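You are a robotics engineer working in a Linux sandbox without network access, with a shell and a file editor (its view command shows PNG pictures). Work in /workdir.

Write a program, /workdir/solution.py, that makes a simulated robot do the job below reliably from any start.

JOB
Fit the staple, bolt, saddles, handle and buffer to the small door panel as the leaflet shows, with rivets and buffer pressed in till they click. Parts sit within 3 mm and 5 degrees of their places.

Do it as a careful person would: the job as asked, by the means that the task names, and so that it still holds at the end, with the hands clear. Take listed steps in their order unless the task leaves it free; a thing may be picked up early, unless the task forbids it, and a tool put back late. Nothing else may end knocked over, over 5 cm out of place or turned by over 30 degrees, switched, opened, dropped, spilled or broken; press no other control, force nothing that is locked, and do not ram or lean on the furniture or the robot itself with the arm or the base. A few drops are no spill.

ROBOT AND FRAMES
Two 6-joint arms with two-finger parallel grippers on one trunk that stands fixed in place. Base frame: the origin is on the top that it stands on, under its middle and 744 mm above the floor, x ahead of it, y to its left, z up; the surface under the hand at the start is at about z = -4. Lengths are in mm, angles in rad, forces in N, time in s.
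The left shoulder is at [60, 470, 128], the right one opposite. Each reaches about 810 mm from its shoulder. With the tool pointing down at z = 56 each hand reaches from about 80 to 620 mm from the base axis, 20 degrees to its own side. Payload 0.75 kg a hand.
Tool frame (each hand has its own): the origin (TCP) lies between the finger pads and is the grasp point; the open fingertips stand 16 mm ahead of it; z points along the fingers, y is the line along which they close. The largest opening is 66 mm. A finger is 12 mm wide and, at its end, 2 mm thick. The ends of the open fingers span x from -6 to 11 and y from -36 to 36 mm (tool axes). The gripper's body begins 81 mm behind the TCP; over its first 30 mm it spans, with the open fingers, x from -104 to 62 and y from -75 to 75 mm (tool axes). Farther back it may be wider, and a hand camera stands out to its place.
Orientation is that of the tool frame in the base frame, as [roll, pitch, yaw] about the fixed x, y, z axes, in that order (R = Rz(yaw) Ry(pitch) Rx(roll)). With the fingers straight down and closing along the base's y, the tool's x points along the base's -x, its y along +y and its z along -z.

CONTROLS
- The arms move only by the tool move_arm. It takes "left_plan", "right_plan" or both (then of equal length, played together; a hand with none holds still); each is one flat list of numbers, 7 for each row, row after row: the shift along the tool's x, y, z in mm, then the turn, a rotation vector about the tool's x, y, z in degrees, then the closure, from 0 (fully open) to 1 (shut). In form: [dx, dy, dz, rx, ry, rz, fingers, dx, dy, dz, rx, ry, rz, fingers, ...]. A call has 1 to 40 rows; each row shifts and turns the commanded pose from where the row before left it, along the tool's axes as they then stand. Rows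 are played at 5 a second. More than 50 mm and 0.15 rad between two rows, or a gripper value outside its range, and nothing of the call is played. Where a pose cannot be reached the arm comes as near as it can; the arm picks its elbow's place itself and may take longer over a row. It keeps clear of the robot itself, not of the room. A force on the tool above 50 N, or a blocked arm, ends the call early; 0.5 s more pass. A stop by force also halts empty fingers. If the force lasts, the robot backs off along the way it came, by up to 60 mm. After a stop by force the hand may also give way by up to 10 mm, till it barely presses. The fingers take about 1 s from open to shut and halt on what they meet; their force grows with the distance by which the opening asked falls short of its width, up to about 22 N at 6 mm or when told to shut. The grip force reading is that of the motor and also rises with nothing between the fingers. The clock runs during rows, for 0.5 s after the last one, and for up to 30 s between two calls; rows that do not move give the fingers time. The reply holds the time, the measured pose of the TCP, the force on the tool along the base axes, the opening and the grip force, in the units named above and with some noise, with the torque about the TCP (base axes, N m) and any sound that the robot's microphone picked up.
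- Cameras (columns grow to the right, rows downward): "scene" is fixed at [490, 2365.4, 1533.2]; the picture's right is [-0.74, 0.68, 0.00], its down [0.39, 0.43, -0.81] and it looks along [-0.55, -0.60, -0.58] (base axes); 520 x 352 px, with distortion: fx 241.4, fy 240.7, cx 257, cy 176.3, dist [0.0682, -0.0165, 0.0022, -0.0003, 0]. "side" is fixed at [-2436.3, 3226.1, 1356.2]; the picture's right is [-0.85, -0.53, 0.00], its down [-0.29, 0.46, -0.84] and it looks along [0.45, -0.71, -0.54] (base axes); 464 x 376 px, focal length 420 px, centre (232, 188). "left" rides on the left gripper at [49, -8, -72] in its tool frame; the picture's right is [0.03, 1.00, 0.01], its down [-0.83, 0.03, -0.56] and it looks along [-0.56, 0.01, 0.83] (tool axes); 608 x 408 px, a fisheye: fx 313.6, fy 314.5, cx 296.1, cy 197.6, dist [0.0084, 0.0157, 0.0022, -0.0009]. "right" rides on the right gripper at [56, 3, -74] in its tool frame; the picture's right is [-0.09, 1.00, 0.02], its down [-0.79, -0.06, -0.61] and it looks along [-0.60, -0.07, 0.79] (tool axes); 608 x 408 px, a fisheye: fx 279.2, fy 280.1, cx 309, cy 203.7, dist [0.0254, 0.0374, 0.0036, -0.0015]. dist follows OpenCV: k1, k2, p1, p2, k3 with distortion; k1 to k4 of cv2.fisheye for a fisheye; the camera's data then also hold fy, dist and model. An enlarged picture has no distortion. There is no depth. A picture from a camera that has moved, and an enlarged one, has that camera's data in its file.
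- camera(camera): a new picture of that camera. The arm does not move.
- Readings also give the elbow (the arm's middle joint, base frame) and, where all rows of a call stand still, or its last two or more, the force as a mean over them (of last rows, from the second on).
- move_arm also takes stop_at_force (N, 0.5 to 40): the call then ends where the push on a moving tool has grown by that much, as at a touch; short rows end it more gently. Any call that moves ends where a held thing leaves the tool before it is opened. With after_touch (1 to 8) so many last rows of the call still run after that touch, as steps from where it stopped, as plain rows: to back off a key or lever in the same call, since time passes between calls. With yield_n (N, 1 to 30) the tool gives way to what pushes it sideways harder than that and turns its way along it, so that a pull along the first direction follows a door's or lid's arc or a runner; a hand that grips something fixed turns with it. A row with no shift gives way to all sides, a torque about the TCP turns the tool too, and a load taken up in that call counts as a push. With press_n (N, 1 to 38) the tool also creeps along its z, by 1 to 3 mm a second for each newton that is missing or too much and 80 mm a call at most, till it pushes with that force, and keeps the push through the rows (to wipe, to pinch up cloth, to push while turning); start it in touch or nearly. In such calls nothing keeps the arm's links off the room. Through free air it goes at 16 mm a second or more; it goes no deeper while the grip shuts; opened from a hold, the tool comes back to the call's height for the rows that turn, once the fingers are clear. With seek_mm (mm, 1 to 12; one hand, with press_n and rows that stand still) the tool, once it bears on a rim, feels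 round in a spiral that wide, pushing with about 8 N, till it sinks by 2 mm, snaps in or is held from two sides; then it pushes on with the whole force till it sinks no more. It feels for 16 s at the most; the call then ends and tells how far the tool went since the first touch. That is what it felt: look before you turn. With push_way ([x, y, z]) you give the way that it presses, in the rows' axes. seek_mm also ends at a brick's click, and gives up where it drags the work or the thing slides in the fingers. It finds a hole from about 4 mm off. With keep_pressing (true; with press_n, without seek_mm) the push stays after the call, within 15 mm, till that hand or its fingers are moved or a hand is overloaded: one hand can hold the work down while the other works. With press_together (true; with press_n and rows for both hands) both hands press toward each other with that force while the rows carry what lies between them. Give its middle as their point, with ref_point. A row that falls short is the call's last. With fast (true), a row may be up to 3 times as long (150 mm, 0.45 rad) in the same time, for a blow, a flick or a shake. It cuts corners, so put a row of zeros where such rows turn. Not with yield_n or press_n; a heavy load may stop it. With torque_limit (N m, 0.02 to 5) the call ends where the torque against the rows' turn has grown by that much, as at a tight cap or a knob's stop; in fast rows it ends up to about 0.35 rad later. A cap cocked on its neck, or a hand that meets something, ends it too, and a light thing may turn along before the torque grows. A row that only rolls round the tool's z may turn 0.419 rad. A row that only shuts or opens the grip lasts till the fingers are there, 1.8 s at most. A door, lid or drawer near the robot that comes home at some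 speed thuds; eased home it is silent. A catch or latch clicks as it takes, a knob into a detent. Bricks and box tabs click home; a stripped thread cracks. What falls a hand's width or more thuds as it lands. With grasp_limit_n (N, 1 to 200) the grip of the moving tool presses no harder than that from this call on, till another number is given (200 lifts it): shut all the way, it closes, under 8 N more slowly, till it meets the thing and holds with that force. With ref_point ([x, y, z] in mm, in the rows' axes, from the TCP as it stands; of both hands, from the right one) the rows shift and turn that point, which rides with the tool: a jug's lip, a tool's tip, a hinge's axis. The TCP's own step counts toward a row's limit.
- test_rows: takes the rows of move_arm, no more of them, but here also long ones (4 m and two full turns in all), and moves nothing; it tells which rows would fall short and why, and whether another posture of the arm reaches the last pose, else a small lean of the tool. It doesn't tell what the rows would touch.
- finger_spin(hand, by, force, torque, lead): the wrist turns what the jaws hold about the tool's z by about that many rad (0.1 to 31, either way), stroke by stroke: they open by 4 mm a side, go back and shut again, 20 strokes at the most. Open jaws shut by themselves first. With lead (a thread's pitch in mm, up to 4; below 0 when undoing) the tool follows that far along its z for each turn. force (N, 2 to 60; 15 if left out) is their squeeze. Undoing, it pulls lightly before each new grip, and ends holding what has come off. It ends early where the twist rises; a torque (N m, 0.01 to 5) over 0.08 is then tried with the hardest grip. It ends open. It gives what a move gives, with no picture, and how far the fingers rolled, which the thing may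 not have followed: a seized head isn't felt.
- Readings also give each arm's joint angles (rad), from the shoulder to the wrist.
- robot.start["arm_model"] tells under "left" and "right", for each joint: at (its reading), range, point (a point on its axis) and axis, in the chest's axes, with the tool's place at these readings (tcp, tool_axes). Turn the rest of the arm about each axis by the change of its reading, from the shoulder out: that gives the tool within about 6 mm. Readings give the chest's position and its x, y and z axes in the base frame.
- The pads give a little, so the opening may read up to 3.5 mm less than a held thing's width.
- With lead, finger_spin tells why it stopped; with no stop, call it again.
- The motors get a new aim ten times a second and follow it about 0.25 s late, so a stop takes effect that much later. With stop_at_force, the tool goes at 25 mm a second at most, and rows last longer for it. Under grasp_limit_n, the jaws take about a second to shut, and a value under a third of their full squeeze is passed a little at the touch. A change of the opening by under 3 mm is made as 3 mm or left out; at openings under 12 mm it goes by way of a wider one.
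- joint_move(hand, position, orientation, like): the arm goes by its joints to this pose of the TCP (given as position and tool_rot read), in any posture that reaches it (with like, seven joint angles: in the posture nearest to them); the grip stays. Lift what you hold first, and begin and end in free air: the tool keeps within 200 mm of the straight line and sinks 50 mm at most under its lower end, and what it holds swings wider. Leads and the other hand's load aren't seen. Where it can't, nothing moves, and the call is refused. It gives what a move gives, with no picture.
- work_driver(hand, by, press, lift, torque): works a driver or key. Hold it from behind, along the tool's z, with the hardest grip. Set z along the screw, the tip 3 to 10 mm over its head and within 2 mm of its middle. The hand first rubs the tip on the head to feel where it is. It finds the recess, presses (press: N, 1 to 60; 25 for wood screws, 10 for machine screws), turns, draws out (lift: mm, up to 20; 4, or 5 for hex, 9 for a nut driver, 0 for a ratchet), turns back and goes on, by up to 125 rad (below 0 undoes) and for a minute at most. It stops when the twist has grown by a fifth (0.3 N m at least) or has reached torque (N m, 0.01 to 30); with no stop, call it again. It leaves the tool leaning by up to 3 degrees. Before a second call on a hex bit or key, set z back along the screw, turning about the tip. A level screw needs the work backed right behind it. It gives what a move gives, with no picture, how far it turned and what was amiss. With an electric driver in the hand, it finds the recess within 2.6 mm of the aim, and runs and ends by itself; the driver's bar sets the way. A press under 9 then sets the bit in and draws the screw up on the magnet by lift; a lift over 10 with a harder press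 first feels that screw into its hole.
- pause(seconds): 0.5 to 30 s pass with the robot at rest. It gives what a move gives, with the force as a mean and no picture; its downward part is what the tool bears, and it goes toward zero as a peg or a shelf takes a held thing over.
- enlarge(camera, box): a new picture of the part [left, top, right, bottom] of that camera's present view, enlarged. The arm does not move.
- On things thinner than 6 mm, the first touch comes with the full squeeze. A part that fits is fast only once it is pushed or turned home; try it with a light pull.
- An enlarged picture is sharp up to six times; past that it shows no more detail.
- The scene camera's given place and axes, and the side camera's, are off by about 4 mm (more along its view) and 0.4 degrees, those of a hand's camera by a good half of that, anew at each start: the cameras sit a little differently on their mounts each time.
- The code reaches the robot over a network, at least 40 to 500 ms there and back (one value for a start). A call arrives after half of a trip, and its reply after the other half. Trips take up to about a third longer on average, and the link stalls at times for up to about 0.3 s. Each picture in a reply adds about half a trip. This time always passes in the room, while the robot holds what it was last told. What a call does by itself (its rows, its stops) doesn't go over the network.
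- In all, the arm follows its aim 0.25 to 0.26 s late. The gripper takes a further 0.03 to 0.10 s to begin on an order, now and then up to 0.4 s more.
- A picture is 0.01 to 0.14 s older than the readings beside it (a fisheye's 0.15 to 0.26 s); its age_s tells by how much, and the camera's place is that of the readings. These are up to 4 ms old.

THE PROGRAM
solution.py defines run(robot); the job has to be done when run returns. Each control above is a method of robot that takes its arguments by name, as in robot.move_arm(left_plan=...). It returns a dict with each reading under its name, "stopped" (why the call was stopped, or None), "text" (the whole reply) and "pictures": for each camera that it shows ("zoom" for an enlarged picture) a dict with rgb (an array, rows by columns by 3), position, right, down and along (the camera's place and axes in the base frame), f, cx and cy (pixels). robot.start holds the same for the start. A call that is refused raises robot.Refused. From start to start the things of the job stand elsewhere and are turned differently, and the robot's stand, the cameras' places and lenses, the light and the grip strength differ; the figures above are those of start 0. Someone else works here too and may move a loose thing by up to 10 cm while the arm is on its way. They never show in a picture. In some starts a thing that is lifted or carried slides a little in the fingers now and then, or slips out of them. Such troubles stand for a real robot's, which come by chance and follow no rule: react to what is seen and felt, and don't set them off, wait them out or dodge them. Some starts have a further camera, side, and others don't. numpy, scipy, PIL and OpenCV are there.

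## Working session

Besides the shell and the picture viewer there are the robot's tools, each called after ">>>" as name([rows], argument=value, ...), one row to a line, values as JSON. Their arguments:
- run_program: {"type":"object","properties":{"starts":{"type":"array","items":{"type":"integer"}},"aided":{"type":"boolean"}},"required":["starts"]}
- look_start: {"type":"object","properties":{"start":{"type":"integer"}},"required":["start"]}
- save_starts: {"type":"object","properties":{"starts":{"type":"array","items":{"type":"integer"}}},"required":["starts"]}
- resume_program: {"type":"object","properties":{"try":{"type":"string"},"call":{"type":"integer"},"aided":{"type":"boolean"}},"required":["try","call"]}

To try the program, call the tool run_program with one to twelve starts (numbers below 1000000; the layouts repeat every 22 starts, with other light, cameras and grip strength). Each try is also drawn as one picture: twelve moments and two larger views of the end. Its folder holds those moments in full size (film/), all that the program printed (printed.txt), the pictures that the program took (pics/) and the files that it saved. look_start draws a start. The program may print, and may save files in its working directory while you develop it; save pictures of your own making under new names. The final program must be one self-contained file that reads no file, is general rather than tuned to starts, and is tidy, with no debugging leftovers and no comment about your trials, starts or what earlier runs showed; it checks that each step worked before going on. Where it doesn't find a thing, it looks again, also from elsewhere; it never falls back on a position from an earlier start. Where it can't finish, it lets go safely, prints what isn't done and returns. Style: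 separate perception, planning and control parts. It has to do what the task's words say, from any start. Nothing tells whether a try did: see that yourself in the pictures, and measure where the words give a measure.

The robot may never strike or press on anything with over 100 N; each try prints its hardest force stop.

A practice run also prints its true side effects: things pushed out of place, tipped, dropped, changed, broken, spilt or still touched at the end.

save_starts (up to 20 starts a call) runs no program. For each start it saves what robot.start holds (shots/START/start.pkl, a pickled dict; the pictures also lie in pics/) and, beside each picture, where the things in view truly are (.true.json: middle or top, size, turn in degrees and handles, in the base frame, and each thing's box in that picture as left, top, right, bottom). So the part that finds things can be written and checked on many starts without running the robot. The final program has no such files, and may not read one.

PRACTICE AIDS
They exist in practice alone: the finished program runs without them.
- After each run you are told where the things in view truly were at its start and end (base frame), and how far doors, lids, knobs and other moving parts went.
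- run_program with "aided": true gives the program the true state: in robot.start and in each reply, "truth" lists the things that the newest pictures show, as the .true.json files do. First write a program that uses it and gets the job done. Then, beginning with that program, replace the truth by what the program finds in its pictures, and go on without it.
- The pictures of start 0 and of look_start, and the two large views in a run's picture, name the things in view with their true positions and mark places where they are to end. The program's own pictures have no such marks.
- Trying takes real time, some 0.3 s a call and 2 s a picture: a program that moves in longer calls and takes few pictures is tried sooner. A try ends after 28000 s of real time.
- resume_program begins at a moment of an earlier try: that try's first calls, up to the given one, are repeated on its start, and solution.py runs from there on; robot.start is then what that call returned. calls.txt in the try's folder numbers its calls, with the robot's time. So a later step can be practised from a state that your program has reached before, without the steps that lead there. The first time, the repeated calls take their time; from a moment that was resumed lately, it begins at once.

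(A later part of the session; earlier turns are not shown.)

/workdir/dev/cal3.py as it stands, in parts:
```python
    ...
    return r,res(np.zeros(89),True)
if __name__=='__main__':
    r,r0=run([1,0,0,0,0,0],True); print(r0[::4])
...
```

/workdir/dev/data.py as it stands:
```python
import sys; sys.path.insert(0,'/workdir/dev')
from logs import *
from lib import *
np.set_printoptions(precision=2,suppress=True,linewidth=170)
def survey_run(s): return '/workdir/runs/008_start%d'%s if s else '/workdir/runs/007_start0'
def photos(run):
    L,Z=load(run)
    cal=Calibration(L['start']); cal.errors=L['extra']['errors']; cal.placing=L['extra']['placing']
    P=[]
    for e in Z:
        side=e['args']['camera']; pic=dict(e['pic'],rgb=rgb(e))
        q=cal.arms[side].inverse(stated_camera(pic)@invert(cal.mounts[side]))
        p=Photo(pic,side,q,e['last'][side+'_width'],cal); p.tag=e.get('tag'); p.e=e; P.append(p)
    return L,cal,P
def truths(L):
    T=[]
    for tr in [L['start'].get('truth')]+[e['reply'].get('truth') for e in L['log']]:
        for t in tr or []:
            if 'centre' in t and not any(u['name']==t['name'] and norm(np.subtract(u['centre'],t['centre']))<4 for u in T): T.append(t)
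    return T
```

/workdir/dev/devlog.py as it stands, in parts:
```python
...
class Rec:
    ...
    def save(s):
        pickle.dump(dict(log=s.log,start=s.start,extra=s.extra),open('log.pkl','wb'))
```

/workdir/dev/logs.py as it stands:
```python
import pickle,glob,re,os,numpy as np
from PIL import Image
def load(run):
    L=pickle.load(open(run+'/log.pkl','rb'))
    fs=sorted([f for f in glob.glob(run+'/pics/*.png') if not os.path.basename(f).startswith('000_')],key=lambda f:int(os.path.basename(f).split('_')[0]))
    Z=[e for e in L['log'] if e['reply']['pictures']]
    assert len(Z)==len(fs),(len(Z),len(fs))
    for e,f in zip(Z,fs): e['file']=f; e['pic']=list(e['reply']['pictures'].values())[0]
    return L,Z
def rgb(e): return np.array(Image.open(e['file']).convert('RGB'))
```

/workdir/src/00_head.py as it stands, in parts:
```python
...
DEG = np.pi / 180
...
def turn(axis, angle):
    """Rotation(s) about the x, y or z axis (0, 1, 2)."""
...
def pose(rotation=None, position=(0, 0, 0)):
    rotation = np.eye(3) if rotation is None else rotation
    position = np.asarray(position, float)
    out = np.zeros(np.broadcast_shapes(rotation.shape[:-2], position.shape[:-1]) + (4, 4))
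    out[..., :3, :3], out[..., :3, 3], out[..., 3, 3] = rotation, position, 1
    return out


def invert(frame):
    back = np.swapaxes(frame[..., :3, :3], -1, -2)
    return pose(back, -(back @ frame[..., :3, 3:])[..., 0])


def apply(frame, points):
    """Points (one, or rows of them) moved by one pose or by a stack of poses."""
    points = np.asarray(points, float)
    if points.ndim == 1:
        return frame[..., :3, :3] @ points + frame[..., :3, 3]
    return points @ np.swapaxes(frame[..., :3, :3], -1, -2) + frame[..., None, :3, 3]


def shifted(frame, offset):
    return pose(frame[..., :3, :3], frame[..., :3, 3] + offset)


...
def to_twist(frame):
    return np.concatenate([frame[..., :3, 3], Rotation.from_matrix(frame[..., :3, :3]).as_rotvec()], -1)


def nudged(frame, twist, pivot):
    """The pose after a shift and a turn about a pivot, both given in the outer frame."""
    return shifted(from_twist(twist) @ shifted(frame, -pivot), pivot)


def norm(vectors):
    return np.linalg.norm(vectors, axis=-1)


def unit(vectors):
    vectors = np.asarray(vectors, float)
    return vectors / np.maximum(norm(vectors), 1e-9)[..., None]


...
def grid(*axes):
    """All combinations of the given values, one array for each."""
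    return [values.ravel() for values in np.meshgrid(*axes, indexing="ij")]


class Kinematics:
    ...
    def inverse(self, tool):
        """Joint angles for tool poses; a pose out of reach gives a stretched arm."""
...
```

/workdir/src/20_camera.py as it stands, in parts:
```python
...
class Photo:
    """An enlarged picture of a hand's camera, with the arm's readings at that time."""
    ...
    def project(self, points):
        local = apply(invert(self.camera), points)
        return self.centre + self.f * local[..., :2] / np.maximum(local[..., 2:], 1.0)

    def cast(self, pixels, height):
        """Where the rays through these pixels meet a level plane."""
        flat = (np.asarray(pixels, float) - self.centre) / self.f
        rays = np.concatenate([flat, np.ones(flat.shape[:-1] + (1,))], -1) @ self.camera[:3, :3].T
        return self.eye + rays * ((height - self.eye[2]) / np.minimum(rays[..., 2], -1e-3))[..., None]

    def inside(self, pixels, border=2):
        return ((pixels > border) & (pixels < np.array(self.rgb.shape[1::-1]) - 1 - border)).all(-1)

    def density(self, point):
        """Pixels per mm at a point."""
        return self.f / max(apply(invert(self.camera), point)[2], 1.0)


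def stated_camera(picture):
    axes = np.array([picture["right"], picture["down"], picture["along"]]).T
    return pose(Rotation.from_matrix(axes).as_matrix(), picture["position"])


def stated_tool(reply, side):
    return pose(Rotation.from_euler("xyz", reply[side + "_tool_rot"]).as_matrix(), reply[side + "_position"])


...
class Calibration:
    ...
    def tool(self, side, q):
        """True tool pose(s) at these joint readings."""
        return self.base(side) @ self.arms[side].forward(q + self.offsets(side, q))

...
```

View /tmp/a.png

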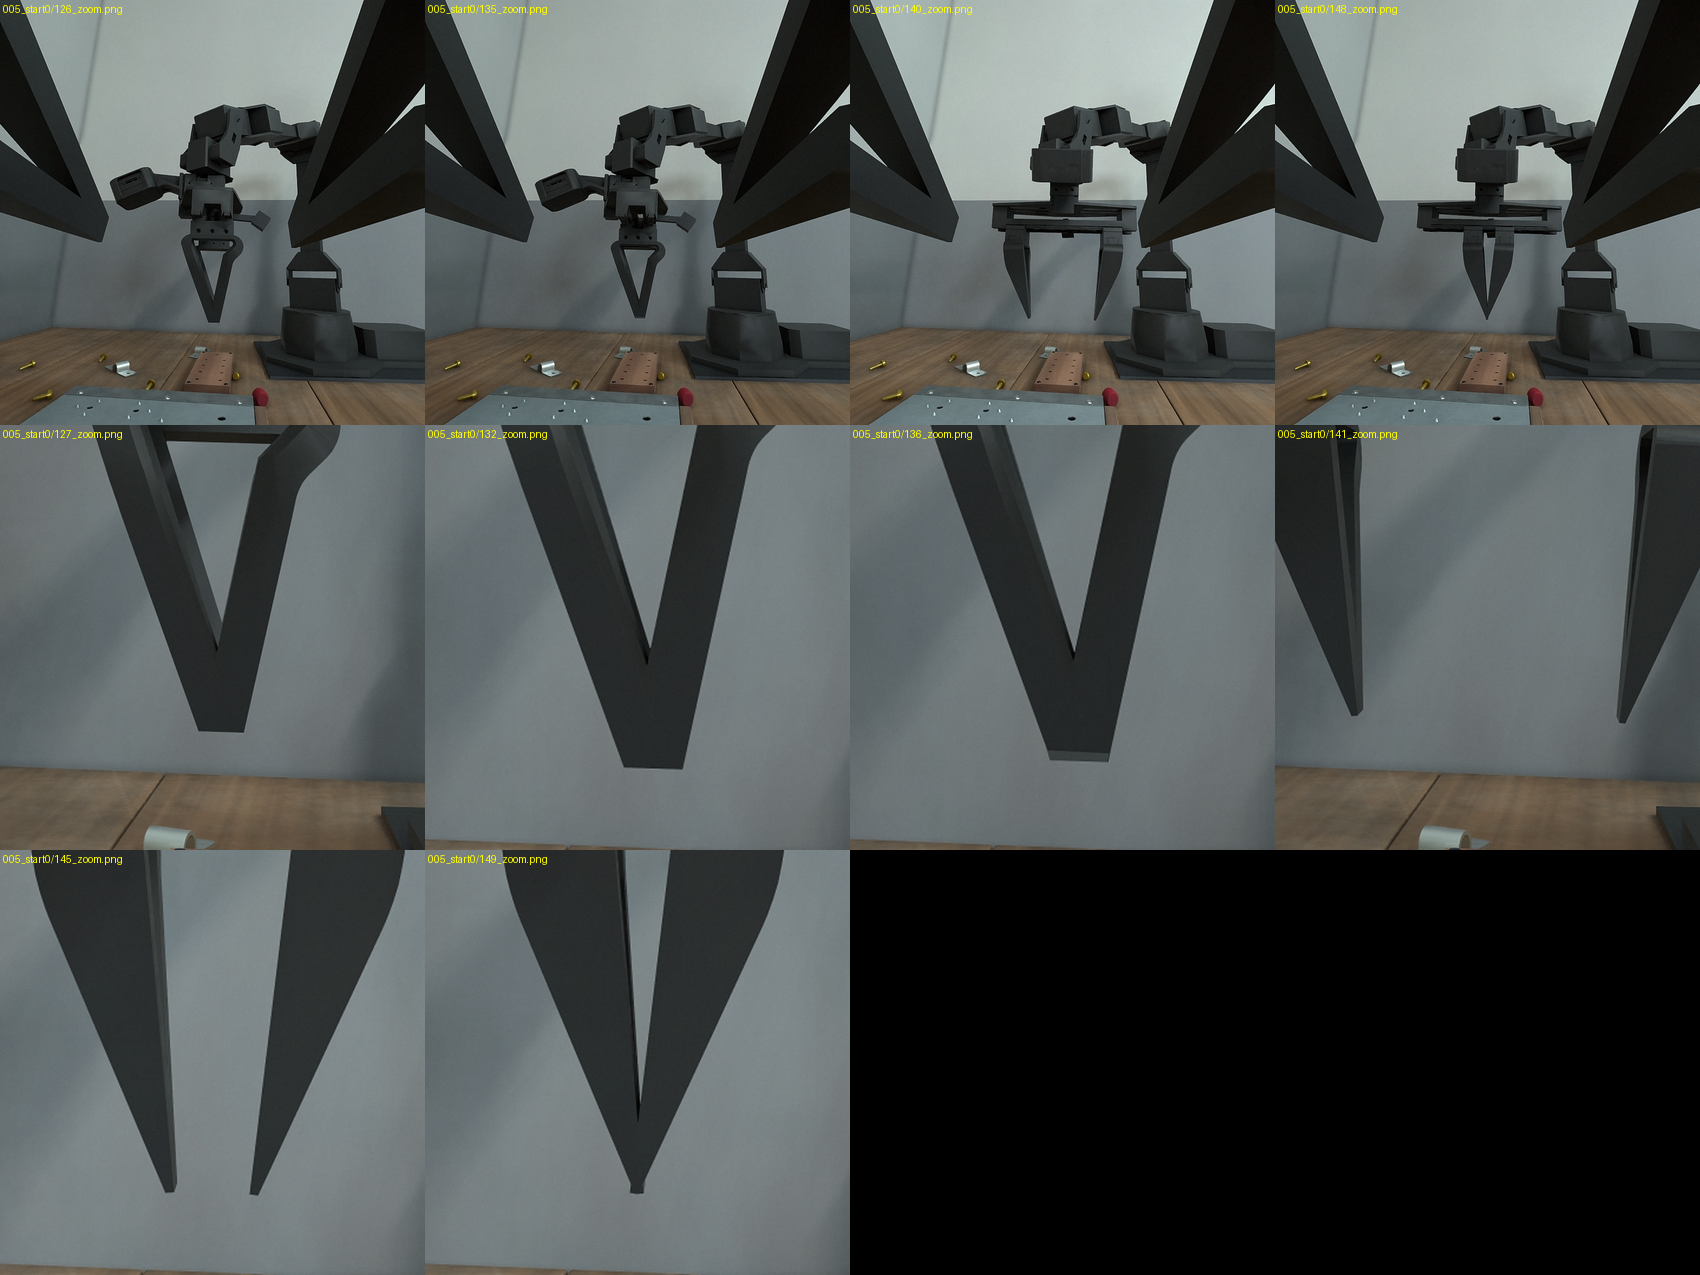

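```bash
cd /workdir && cat >> dev/data.py <<'E'
def photos5():
    L,Z=load('/workdir/runs/005_start0'); L7,cal,_=photos(survey_run(0))
    P=[]
    for e in Z:
        side=e['args']['camera']; pic=dict(e['pic'],rgb=rgb(e))
        q=cal.arms[side].inverse(stated_camera(pic)@invert(cal.mounts[side]))
        p=Photo(pic,side,q,e['last'][side+'_width'],cal); p.tag=e.get('tag'); p.e=e; P.append(p)
    return L7,cal,P
def rectify(p,frame,a,b,ra,rb,off,res,step=10,gain=1):
    """plane spanned by frame axes a (right), b (down) at offset off"""
    A,B=np.meshgrid(np.arange(*ra,1/res),np.arange(*rb,1/res))
    pts=np.zeros(A.shape+(3,))+off; pts[...,a]=A; pts[...,b]=B
    px=p.project(apply(frame,pts.reshape(-1,3))).reshape(A.shape+(2,)).astype(np.float32)
    im=cv2.remap(np.clip(p.rgb*float(gain),0,255).astype(np.uint8),px[...,0],px[...,1],cv2.INTER_LINEAR); g=im.copy()
    for v in range(int(np.ceil(ra[0]/step))*step,int(ra[1]),step):
        u=int(round((v-ra[0])*res)); cv2.line(g,(u,0),(u,9999),(0,255,255)); cv2.putText(im,str(v),(u+1,10),0,.35,(255,255,0))
    for v in range(int(np.ceil(rb[0]/step))*step,int(rb[1]),step):
        u=int(round((v-rb[0])*res)); cv2.line(g,(0,u),(9999,u),(0,255,255)); cv2.putText(im,str(v),(1,u-1),0,.35,(255,255,0))
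    return cv2.addWeighted(im,.8,g,.2,0)
def tile(ims,cols,path):
    h=max(i.shape[0] for i in ims); w=max(i.shape[1] for i in ims); rows=(len(ims)+cols-1)//cols
    out=np.zeros((rows*h,min(cols,len(ims))*w,3),np.uint8)
    for k,i in enumerate(ims): out[k//cols*h:k//cols*h+i.shape[0],k%cols*w:k%cols*w+i.shape[1]]=i
    Image.fromarray(out).save(path)
E
python3 - <<'E'
import sys; sys.path.insert(0,'/workdir/dev')
from data import *
L,cal,P=photos5()
H=P[-10:]
def T(p): return cal.tool('right',cal.arms['right'].inverse(stated_tool(p.e['last'],'right')))
for p in H: print(apply(invert(T(p)),p.eye))
tile([rectify(H[3],T(H[3]),0,2,(-140,120),(-240,30),0,3,20,1.8),rectify(H[8],T(H[8]),1,2,(-130,130),(-240,30),0,3,20,1.8),
 rectify(H[2],T(H[2]),0,2,(-40,40),(-55,25),np.sign(apply(invert(T(H[2])),H[2].eye)[1])*7,10,5,1.8),rectify(H[7],T(H[7]),1,2,(-40,40),(-55,25),0,10,5,1.8)],2,'/tmp/a.png')
E
```

```text
[  5.09 298.59 -26.29]
[  5.09 298.59 -26.29]
[  8.04 298.59 -29.05]
[  7.94 298.59 -29.05]
[  7.94 298.59 -29.05]
[-298.29    7.18  -31.26]
[-298.29    7.18  -31.26]
[-298.16    7.71  -31.25]
[-298.18    7.44  -31.15]
[-298.18    7.44  -31.15]
```

View /tmp/a.png

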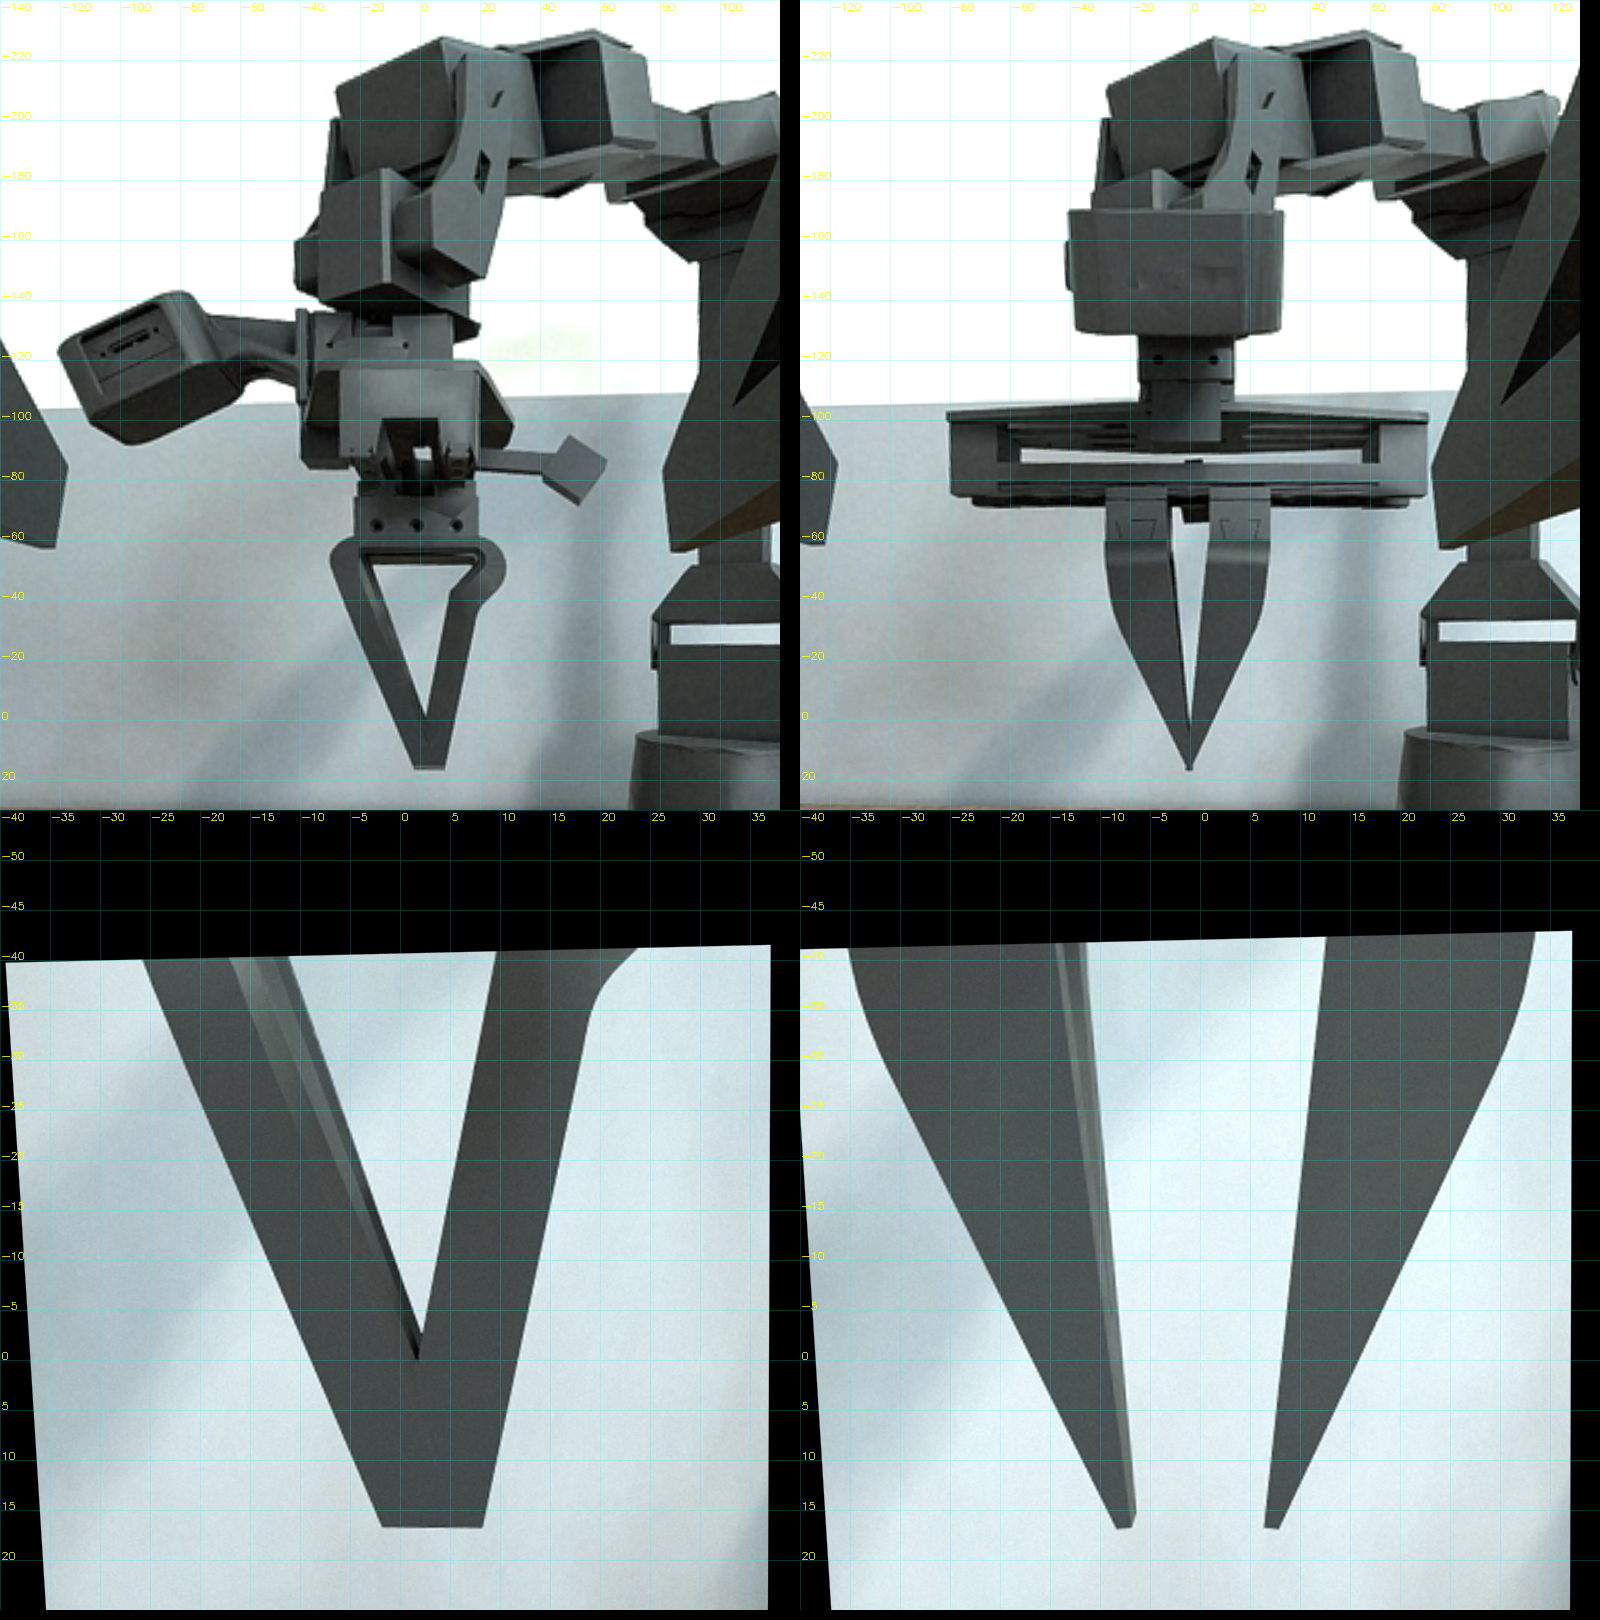

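```bash
cd /workdir && cat > dev/measure.py <<'E'
import sys; sys.path.insert(0,'/workdir/dev')
from data import *
def ring(r,z=0.,n=24):
    a=np.arange(n)*2*np.pi/n; return np.column_stack([r*np.cos(a),r*np.sin(a),np.full(n,z)])
def lathe(*pr): return np.vstack([ring(r,z) for r,z in pr])
def rounded(x0,x1,y0,y1,r,z):
    return np.vstack([ring(r,z)[np.arange(6*k,6*k+7)%24]+[x,y,0] for k,(x,y) in enumerate([(x1-r,y1-r),(x0+r,y1-r),(x0+r,y0+r),(x1-r,y0+r)])])
def slab(x0,x1,y0,y1,z0,z1,r=0.): return np.vstack([rounded(x0,x1,y0,y1,r,z) for z in (z0,z1)])
def chain(S): return [np.vstack(p) for p in zip(S,S[1:])]
def both(L): return L+[p*[-1,1,1] for p in L]
def rivet(R=5.5,h=3.5,Rt=4,H=5,r=2.5,l=15,rt=1.2,L=17): return [lathe((R,0),(R,h),(Rt,H)),lathe((r,0),(r,-l),(rt,-L))],[]
def buffer(R=9,h=10,Rt=7,H=13,r=3.75,l=7.5,rt=2.5,L=9): return rivet(R,h,Rt,H,r,l,rt,L)
def saddle(L=33,w=11,t=2,c=3,ri=5.6,ro=7.6,zc=6,hx=23,hr=2.7,fx=10,fz=3):
    foot=slab(0,L,-w,w,0,t,c); foot[:,0]=np.maximum(foot[:,0],fx)
    sec=[[(fx-1.5,0),(fx,t)],[(ri,fz),(ro,fz+1)]]+[[(r*np.cos(a),zc+r*np.sin(a)) for r in (ri,ro)] for a in np.linspace(0,np.pi/2,6)]
    return both([foot]+chain([np.array([(x,y,z) for x,z in s for y in (-w,w)]) for s in sec])),both([ring(hr,t)+[hx,0,0]])
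def staple(L=33,w=12,t=2,c=4,e=1.5,R=11,zc=15,hx=24,hr=2.7):
    eye=np.array([(x,y,z) for x in (-e,e) for y,z in [(R,t),(-R,t)]+[(R*np.cos(a),zc+R*np.sin(a)) for a in np.linspace(0,np.pi,13)]])
    return [slab(-L,L,-w,w,0,t,c),eye],both([ring(hr,t)+[hx,0,0]])
def handle(L=63.5,l=30,w=11,t=2,c=5,r=4.5,px=38,H=32,b=9,rc=7,hc=6,hx=54,hr=2.7):
    sec=[ring(r,t)+[px,0,0]]+[(ring(r)+[b,0,0])@turn(1,-a).T+[px-b,0,H-b] for a in np.linspace(0,np.pi/2,5)]+[ring(r)@turn(1,-np.pi/2).T+[0,0,H]]
    return both([slab(l,L,-w,w,0,t,c),lathe((rc,t),(r,hc))+[px,0,0]]+chain(sec)),both([ring(hr,t)+[hx,0,0]])
def bolt(a=100,b=100,r=5,rs=6,ws=15,w=15,z0=0,z1=3,L=80,ch=10,wl=9,lz=-5,lt=2.5,s0=38,s1=66,sw=2.8,e=1):
    X=turn(1,np.pi/2).T
    plate=np.array([(sx*x,y,z) for sx in (-1,1) for x,y in ((w,0),(w,ch-L),(wl,-L)) for z in (z0,z1)])
    return [lathe((r-e,-a),(r,e-a),(r,b-e),(r-e,b))@X,lathe((rs,-ws),(rs,ws))@X,plate,slab(-wl,wl,-L,lt-L,lz,z0)],[rounded(-sw,sw,-s1,-s0,sw,z1)]
def rack(a=73,b=30,h=18,c=0,sx=68,sy=25,sr=3,x0=-54,dx=28,hy=16,hr=2.7,bx=58,br=3.8):
    return [slab(-a,a,-b,b,0,h)],[ring(sr,h)+[x*sx,y*sy,0] for x in (-1,1) for y in (-1,1)]+[ring(hr,h)+[x0+k*dx,y*hy,0] for k in range(4) for y in (-1,1)]+[ring(br,h)+[bx,0,0],rounded(-a,a,-b,b,0,h)]
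FINGER=[np.array([(x,y,z) for z,x0,x1,y0,y1 in S for x in (x0,x1) for y in (y0,y1)],float) for S in ([(16.5,-1.7,8.3,0,1.5),(-35,-23.5,19.5,5,23.5)],[(-35,-23.5,19.5,5,23.5),(-50,-30,28.5,6,25),(-60,-28,25,6,25)])]
def fmask(p):
    m=np.zeros(p.rgb.shape[:2],np.uint8)
    for s in (-1,1):
        for f in FINGER: cv2.fillConvexPoly(m,cv2.convexHull(p.project(apply(p.tool,(f+[0,p.width/2,0])*[1,s,1])).astype(np.int32)),1)
    return cv2.dilate(m,np.ones((15,15)))
def outline(p,pieces,rims,T,n=300):
    mask=fmask(p); fm=mask.copy(); I=[];J=[];R=[];o=0
    V=np.vstack(pieces+rims); px=p.project(apply(T,V)).astype(np.float32)
    for k,v in enumerate(pieces+rims):
        h=cv2.convexHull(px[o:o+len(v)],returnPoints=False)[:,0]+o; o+=len(v)
        if k<len(pieces): cv2.fillConvexPoly(mask,np.round(px[h]*16).astype(np.int32),1,shift=4)
        I+=list(h);J+=list(np.roll(h,-1));R+=[k>=len(pieces)]*len(h)
    I,J,R=map(np.array,(I,J,R)); d=px[J]-px[I]; c=np.append(0,np.cumsum(norm(d)))
    s=np.arange(1,c[-1],3.); e=np.searchsorted(c,s)-1; t=(s-c[e])/(c[e+1]-c[e])
    N=unit(d[e][:,::-1]*[1,-1]); u=p.project(apply(T,V[I[e]]+t[:,None]*(V[J[e]]-V[I[e]])))
    ok=p.inside(u,6); w=np.round(u+1.6*N).astype(int)*ok[:,None]
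    ok&=np.where(R[e],fm[w[:,1],w[:,0]],mask[w[:,1],w[:,0]])==0
    return I[e][ok],J[e][ok],t[ok],N[ok],u[ok]
def edges(p,u,N,reach,K=4):
    if not hasattr(p,'tone'): p.tone=cv2.GaussianBlur(p.rgb.astype(np.float32),(0,0),.8)
    d=np.arange(-reach-4,reach+5); xy=(u[:,None]+N[:,None]*d[:,None]).astype(np.float32)
    I=cv2.remap(p.tone,xy,None,cv2.INTER_LINEAR,borderMode=cv2.BORDER_REPLICATE)
    g=norm(I[:,4:-2]-I[:,2:-4]-(I[:,6:]-I[:,:-6])/3)
    a,b,c=g[:,:-2],g[:,1:-1],g[:,2:]; pk=b*((b>a)&(b>=c)); pos=d[4:-4]+.5*(a-c)/np.minimum(a+c-2*b,-1e-6)
    k=np.argsort(-pk,1)[:,:K]; pk=np.take_along_axis(pk,k,1); pos=np.take_along_axis(pos,k,1)*(pk>0)
    return pos,pk**2/(pk**2+4**2+.15*pk[:,:1]**2)
def measure(f,P,T,s,fixed=(),sig0=4,**init):
    import inspect
    par={k:float(v.default) for k,v in inspect.signature(f).parameters.items()}; par.update(init); keys=[k for k in par if k not in fixed]
    off=np.zeros((len(P),3)); p0=np.array([par[k] for k in keys]); pv=p0.copy()
    def V(pv):
        a,b=f(**dict(par,**dict(zip(keys,pv)))); return [x*s for x in a],[x*s for x in b]
    for it,sig in enumerate(np.geomspace(sig0,.08,40)):
        a,b=V(pv); V0=np.vstack(a+b); dV=[(np.vstack(sum(V(pv+e*.01),[]))-V0) for e in np.eye(len(keys))]
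        A=[];B=[];st=[];RR=[]
        for k,p in enumerate(P):
            Tk=shifted(T,off[k]); I,J,t,N,u=outline(p,a,b,Tk); den=p.density(T[:3,3]); sg=max(sig*den,.8)
            mix=lambda V:V[I]+t[:,None]*(V[J]-V[I])
            pos,w=edges(p,u,N,int(3*sg)+2); w=w*np.exp(-.5*(pos/sg)**2); r=(w*pos).sum(1)/(w.sum(1)+1e-9); ww=w.sum(1)/(w.sum(1)+.2)
            D=lambda X:((p.project(X)-u)*N).sum(1)
            Jm=np.zeros((len(u),6+len(keys)+off.size))
            for i in range(6): Jm[:,i]=D(apply(nudged(Tk,np.eye(6)[i]*1e-3,Tk[:3,3]),mix(V0)))*1e3
            for i in range(len(keys)): Jm[:,6+i]=D(apply(Tk,mix(V0+dV[i])))*100
            Jm[:,6+len(keys)+3*k:][:,:3]=Jm[:,:3]
            A.append(Jm*(ww**.5/sg)[:,None]); B.append(r*ww**.5/sg); st.append((np.median(abs(r))/den,ww.mean())); RR.append((u,ww))
        n=6+len(keys)+off.size
        sp=np.concatenate([[9,9,9,.2,.2,.2],np.full(len(keys),.01 if it<8 else 2),np.full(off.size,.05)])
        x=np.linalg.lstsq(np.vstack(A+[np.diag(1/sp)]),np.concatenate(B+[-np.concatenate([np.zeros(6),pv-p0,off.ravel()])/sp]),rcond=None)[0]
        T=nudged(T,x[:6],T[:3,3]); pv=pv+x[6:6+len(keys)]; off+=x[6+len(keys):].reshape(-1,3)
    print(f.__name__,{k:round(float(v),2) for k,v in zip(keys,pv)}); print('  T',T[:3,3],T[:3,2]*57.3,'off',off.ravel(),np.ravel(st))
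    ims=[]
    for p,(u,ww) in zip(P,RR):
        im=p.rgb.copy()
        for a,w in zip(u,ww): cv2.circle(im,tuple(np.round(a).astype(int)),1,(0,255,0) if w>.4 else (255,0,255),-1)
        ims.append(cv2.resize(im[::-1,::-1],(400,400),interpolation=cv2.INTER_AREA))
    return T,ims
if __name__=='__main__':
    L,cal,P=photos5(); s=cal.scale; z=cal.placing[2]-30*s; print(cal.placing,z)
    g=lambda *t:[p for p in P if p.tag in t]
    from itertools import product
    ims=[]
    def init(f,PP,c,yaws,R0,span=10):
        a,b=f(); a=[x*s for x in a]; b=[x*s for x in b]; best=(-1,0)
        for y in yaws:
            T=pose(turn(2,y*DEG)@R0,c); p=PP[0]; I,J,t,N,u=outline(p,a,b,T); den=p.density(T[:3,3]); pos,w=edges(p,u,N,int(span*1.4*den),6)
            D=np.column_stack(grid(np.arange(-span,span,.7),np.arange(-span,span,.7),[0])); du=p.project(c+D)-p.project(c)
            sc=(w*np.exp(-.5*((pos-(du@N.T)[...,None])/den/.7)**2)).max(2).mean(1)
            if sc.max()>best[0]: best=(sc.max(),shifted(T,D[sc.argmax()]))
        return best[1]
    for f,tags,c,R0,yaws in ((saddle,['saddle'],[398,-383,z],np.eye(3),range(-50,-30,3)),(rivet,['rivet'],[336,-314,z+5],turn(1,79*DEG),range(0,360,6)),(buffer,['buffer'],[195,-282,z+8.6],turn(1,90*DEG),range(0,360,6)),(staple,['staple'],[24,-176,z],np.eye(3),range(-80,-60,3))):
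        T,im=measure(f,g(*tags),init(f,g(*tags),np.array(c,float),yaws,R0,14),s,sig0=1.5); ims+=im
    tile(ims,4,'/tmp/a.png'); ims=[]
    for f,tags,c,R0,yaws in ((handle,['handle'],[100,195,z],np.eye(3),range(-40,-20,2)),(bolt,['bolt','hasp'],[382,232,z+12],turn(0,-12*DEG),range(-96,-76,2)),(rack,['rack'],[248,-378,z],np.eye(3),range(-100,-90,2))):
        T,im=measure(f,g(*tags),init(f,g(*tags),np.array(c,float),yaws,R0,14),s,sig0=3); ims+=im
        print(to_twist(invert(cal.panel)@T)/[s,s,s,DEG,DEG,DEG])
    tile(ims,4,'/tmp/b.png')
E
time python3 dev/measure.py
```

```text
[347.49 -89.98  23.74  -1.66   0.96] -4.989502552540639
saddle {'L': 33.0, 'w': 11.03, 't': 0.01, 'c': 3.11, 'ri': 5.75, 'ro': 7.66, 'zc': 4.08, 'hx': 22.96, 'hr': 2.82, 'fx': 9.35, 'fz': 0.2}
  T [ 393.72 -386.19   -2.94] [ 0.17 -0.05 57.3 ] off [ 0.1  -0.02  0.03 -0.09 -0.02 -0.1  -0.01 -0.11  0.13  0.01  0.15 -0.06] [0.01 0.81 0.01 0.78 0.01 0.8  0.01 0.79]Traceback (most recent call last):
  File "/workdir/dev/measure.py", line 100, in <module>
    T,im=measure(f,g(*tags),init(f,g(*tags),np.array(c,float),yaws,R0,14),s,sig0=1.5); ims+=im
                            ~~~~^^^^^^^^^^^^^^^^^^^^^^^^^^^^^^^^^^^^^^^^^
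  File "/workdir/dev/measure.py", line 94, in init
    T=pose(turn(2,y*DEG)@R0,c); p=PP[0]; I,J,t,N,u=outline(p,a,b,T); den=p.density(T[:3,3]); pos,w=edges(p,u,N,int(span*1.4*den),6)
                                                                                                   ~~~~~^^^^^^^^^^^^^^^^^^^^^^^^^^^
  File "/workdir/dev/measure.py", line 51, in edges
    I=cv2.remap(p.tone,xy,None,cv2.INTER_LINEAR,borderMode=cv2.BORDER_REPLICATE)
cv2.error: OpenCV(4.12.0) /io/opencv/modules/imgproc/src/imgwarp.cpp:1703: error: (-215:Assertion failed) !_map1.empty() in function 'remap'


real	0m3.012s
user	0m4.397s
sys	0m0.228s
```

View /tmp/b.png

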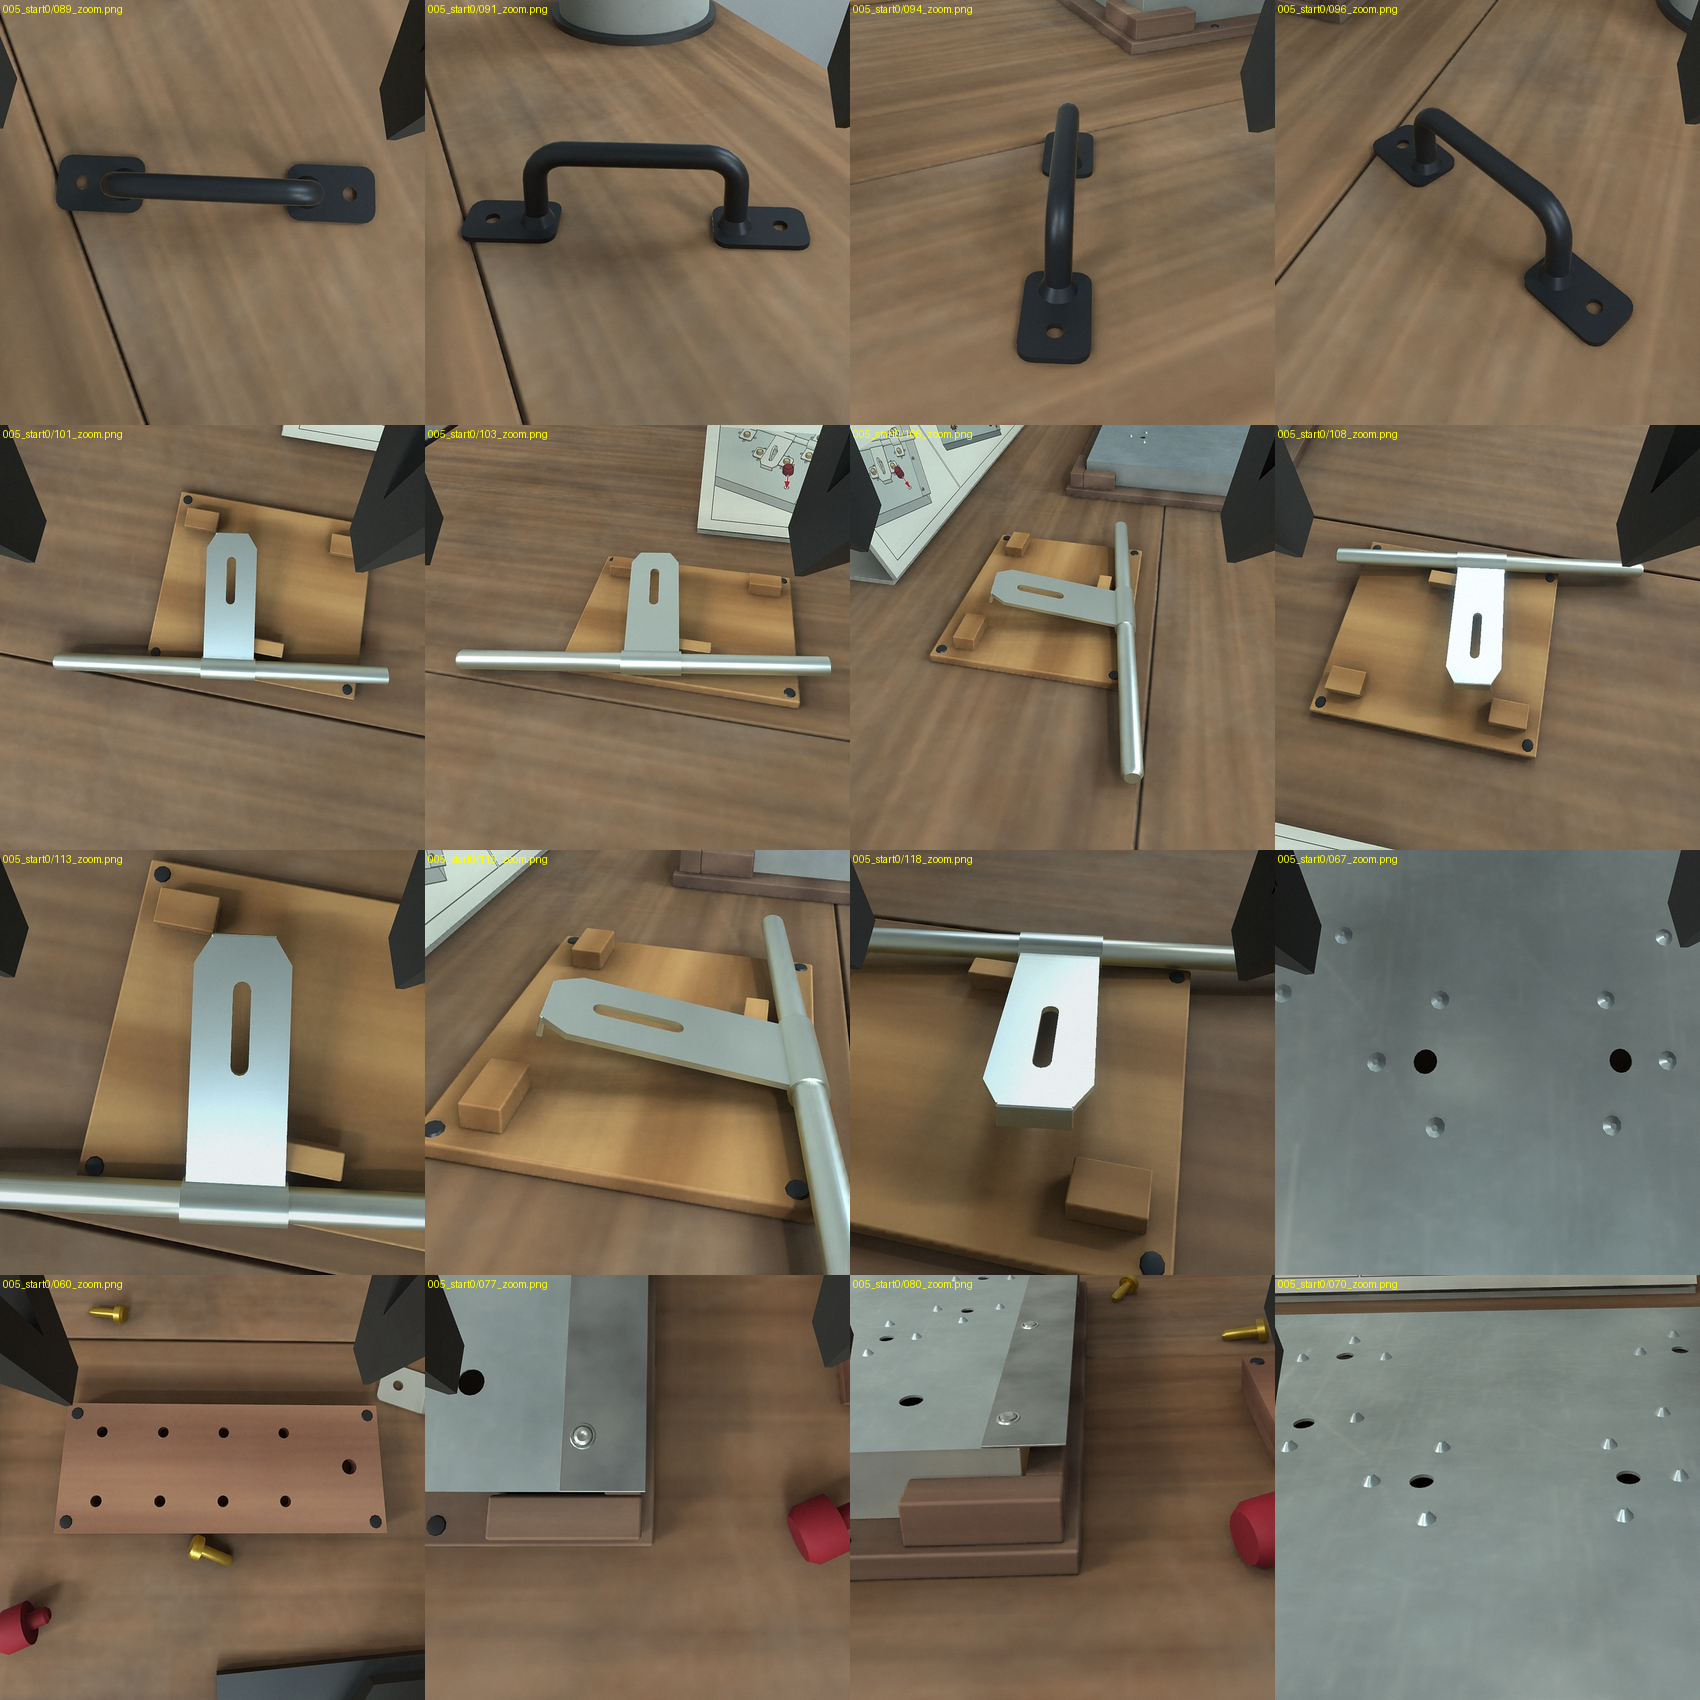

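```bash
cd /workdir && python3 - <<'E'
s=open('dev/measure.py').read()
s=s.replace("[336,-314,z+5]","g('rivet')[0].cast([250,290],z+5)").replace("[195,-282,z+8.6]","g('buffer')[0].cast([260,290],z+8.6)")
s=s.replace("s,sig0=1.5)","s,('t',),sig0=1.0)").replace("s,sig0=3)","s,('t',),sig0=3)")
open('dev/measure.py','w').write(s)
E
time python3 dev/measure.py
```

```text
[347.49 -89.98  23.74  -1.66   0.96] -4.989502552540639
saddle {'L': 32.76, 'w': 10.82, 'c': 3.12, 'ri': 5.78, 'ro': 7.57, 'zc': 5.88, 'hx': 22.96, 'hr': 2.79, 'fx': 8.91, 'fz': 1.29}
  T [ 393.58 -386.17   -4.22] [ 1.63  1.63 57.25] off [ 0.04 -0.19  0.15  0.14  0.09  0.1  -0.29 -0.02 -0.18  0.11  0.12 -0.07] [0.02 0.75 0.03 0.63 0.03 0.71 0.03 0.7 ]
rivet {'R': 5.49, 'h': 3.54, 'Rt': 4.22, 'H': 4.86, 'r': 2.52, 'l': 14.97, 'rt': 1.08, 'L': 17.07}
  T [ 442.18 -436.9    -0.04] [ -0.45 -56.16  11.38] off [-0.04 -0.23  0.03 -0.27  0.25 -0.47  0.21  0.13  0.2   0.1  -0.15  0.24] [0.01 0.8  0.01 0.77 0.01 0.79 0.01 0.77]
buffer {'R': 9.0, 'h': 9.98, 'Rt': 6.98, 'H': 13.03, 'r': 3.51, 'l': 7.43, 'rt': 2.2, 'L': 8.97}
  T [ 192.31 -285.93    4.14] [-16.69  54.81  -0.21] off [-0.1  -0.01  0.02  0.04  0.08  0.1   0.04 -0.06 -0.11  0.03 -0.02 -0.02] [0.01 0.8  0.01 0.79 0.01 0.78 0.01 0.79]
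staple {'L': 32.67, 'w': 11.96, 'c': 4.85, 'e': 1.56, 'R': 9.91, 'zc': 14.71, 'hx': 23.91, 'hr': 2.64}
  T [  22.79 -176.59   -3.79] [ 4.27  1.64 57.12] off [-0.22 -0.14  0.07  0.03 -0.04 -0.02  0.28  0.08 -0.09 -0.08  0.11  0.03] [0.02 0.78 0.01 0.76 0.04 0.59 0.02 0.69]
handle {'L': 64.05, 'l': 29.01, 'w': 11.04, 'c': 5.2, 'r': 4.41, 'px': 37.03, 'H': 30.97, 'b': 10.94, 'rc': 7.0, 'hc': 6.0, 'hx': 54.0, 'hr': 2.79}
  T [101.93 193.9   -5.  ] [-0.03 -0.07 57.3 ] off [-0.05  0.1   0.01 -0.01 -0.1   0.19 -0.11 -0.17 -0.06  0.18  0.17 -0.14] [0.02 0.8  0.03 0.8  0.03 0.77 0.03 0.8 ]
[-273.82 -280.48  -30.01    0.06    0.05   63.34]
bolt {'a': 100.83, 'b': 98.62, 'r': 6.91, 'rs': 6.0, 'ws': 15.0, 'w': 14.85, 'z0': 0.04, 'z1': 3.55, 'L': 82.14, 'ch': 9.77, 'wl': 8.63, 'lz': -6.65, 'lt': 3.27, 's0': 38.56, 's1': 65.32, 'sw': 2.01, 'e': -0.04}
  T [375.44 242.72   4.26] [15.8   1.52 55.06] off [ 0.2  -0.01 -0.03  0.08 -0.01  0.08 -0.31  0.03  0.    0.15 -0.01 -0.08 -0.39  0.05  0.13  0.22 -0.02 -0.06  0.05 -0.03 -0.04] [0.18 0.39 0.19 0.38 0.21 0.39 0.28 0.32 0.13 0.51 0.13 0.39 0.13 0.34]
[-348.66   -0.16  -20.34  -15.83   -2.83    0.4 ]
rack {'a': 74.41, 'b': 29.71, 'h': 15.83, 'c': -0.0, 'sx': 69.42, 'sy': 24.89, 'sr': 2.9, 'x0': -57.5, 'dx': 28.21, 'hy': 15.68, 'hr': 2.45, 'bx': 58.64, 'br': 3.55}
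  T [ 249.29 -376.03   -2.72] [-0.08 -1.8  57.27] off [-0.12  0.01 -0.04  0.12 -0.01  0.04] [0.07 0.66 0.06 0.76]
[306.3  -77.03 -27.63  -0.07   1.8   -0.14]
real	0m20.661s
user	0m35.355s
sys	0m1.282s
```

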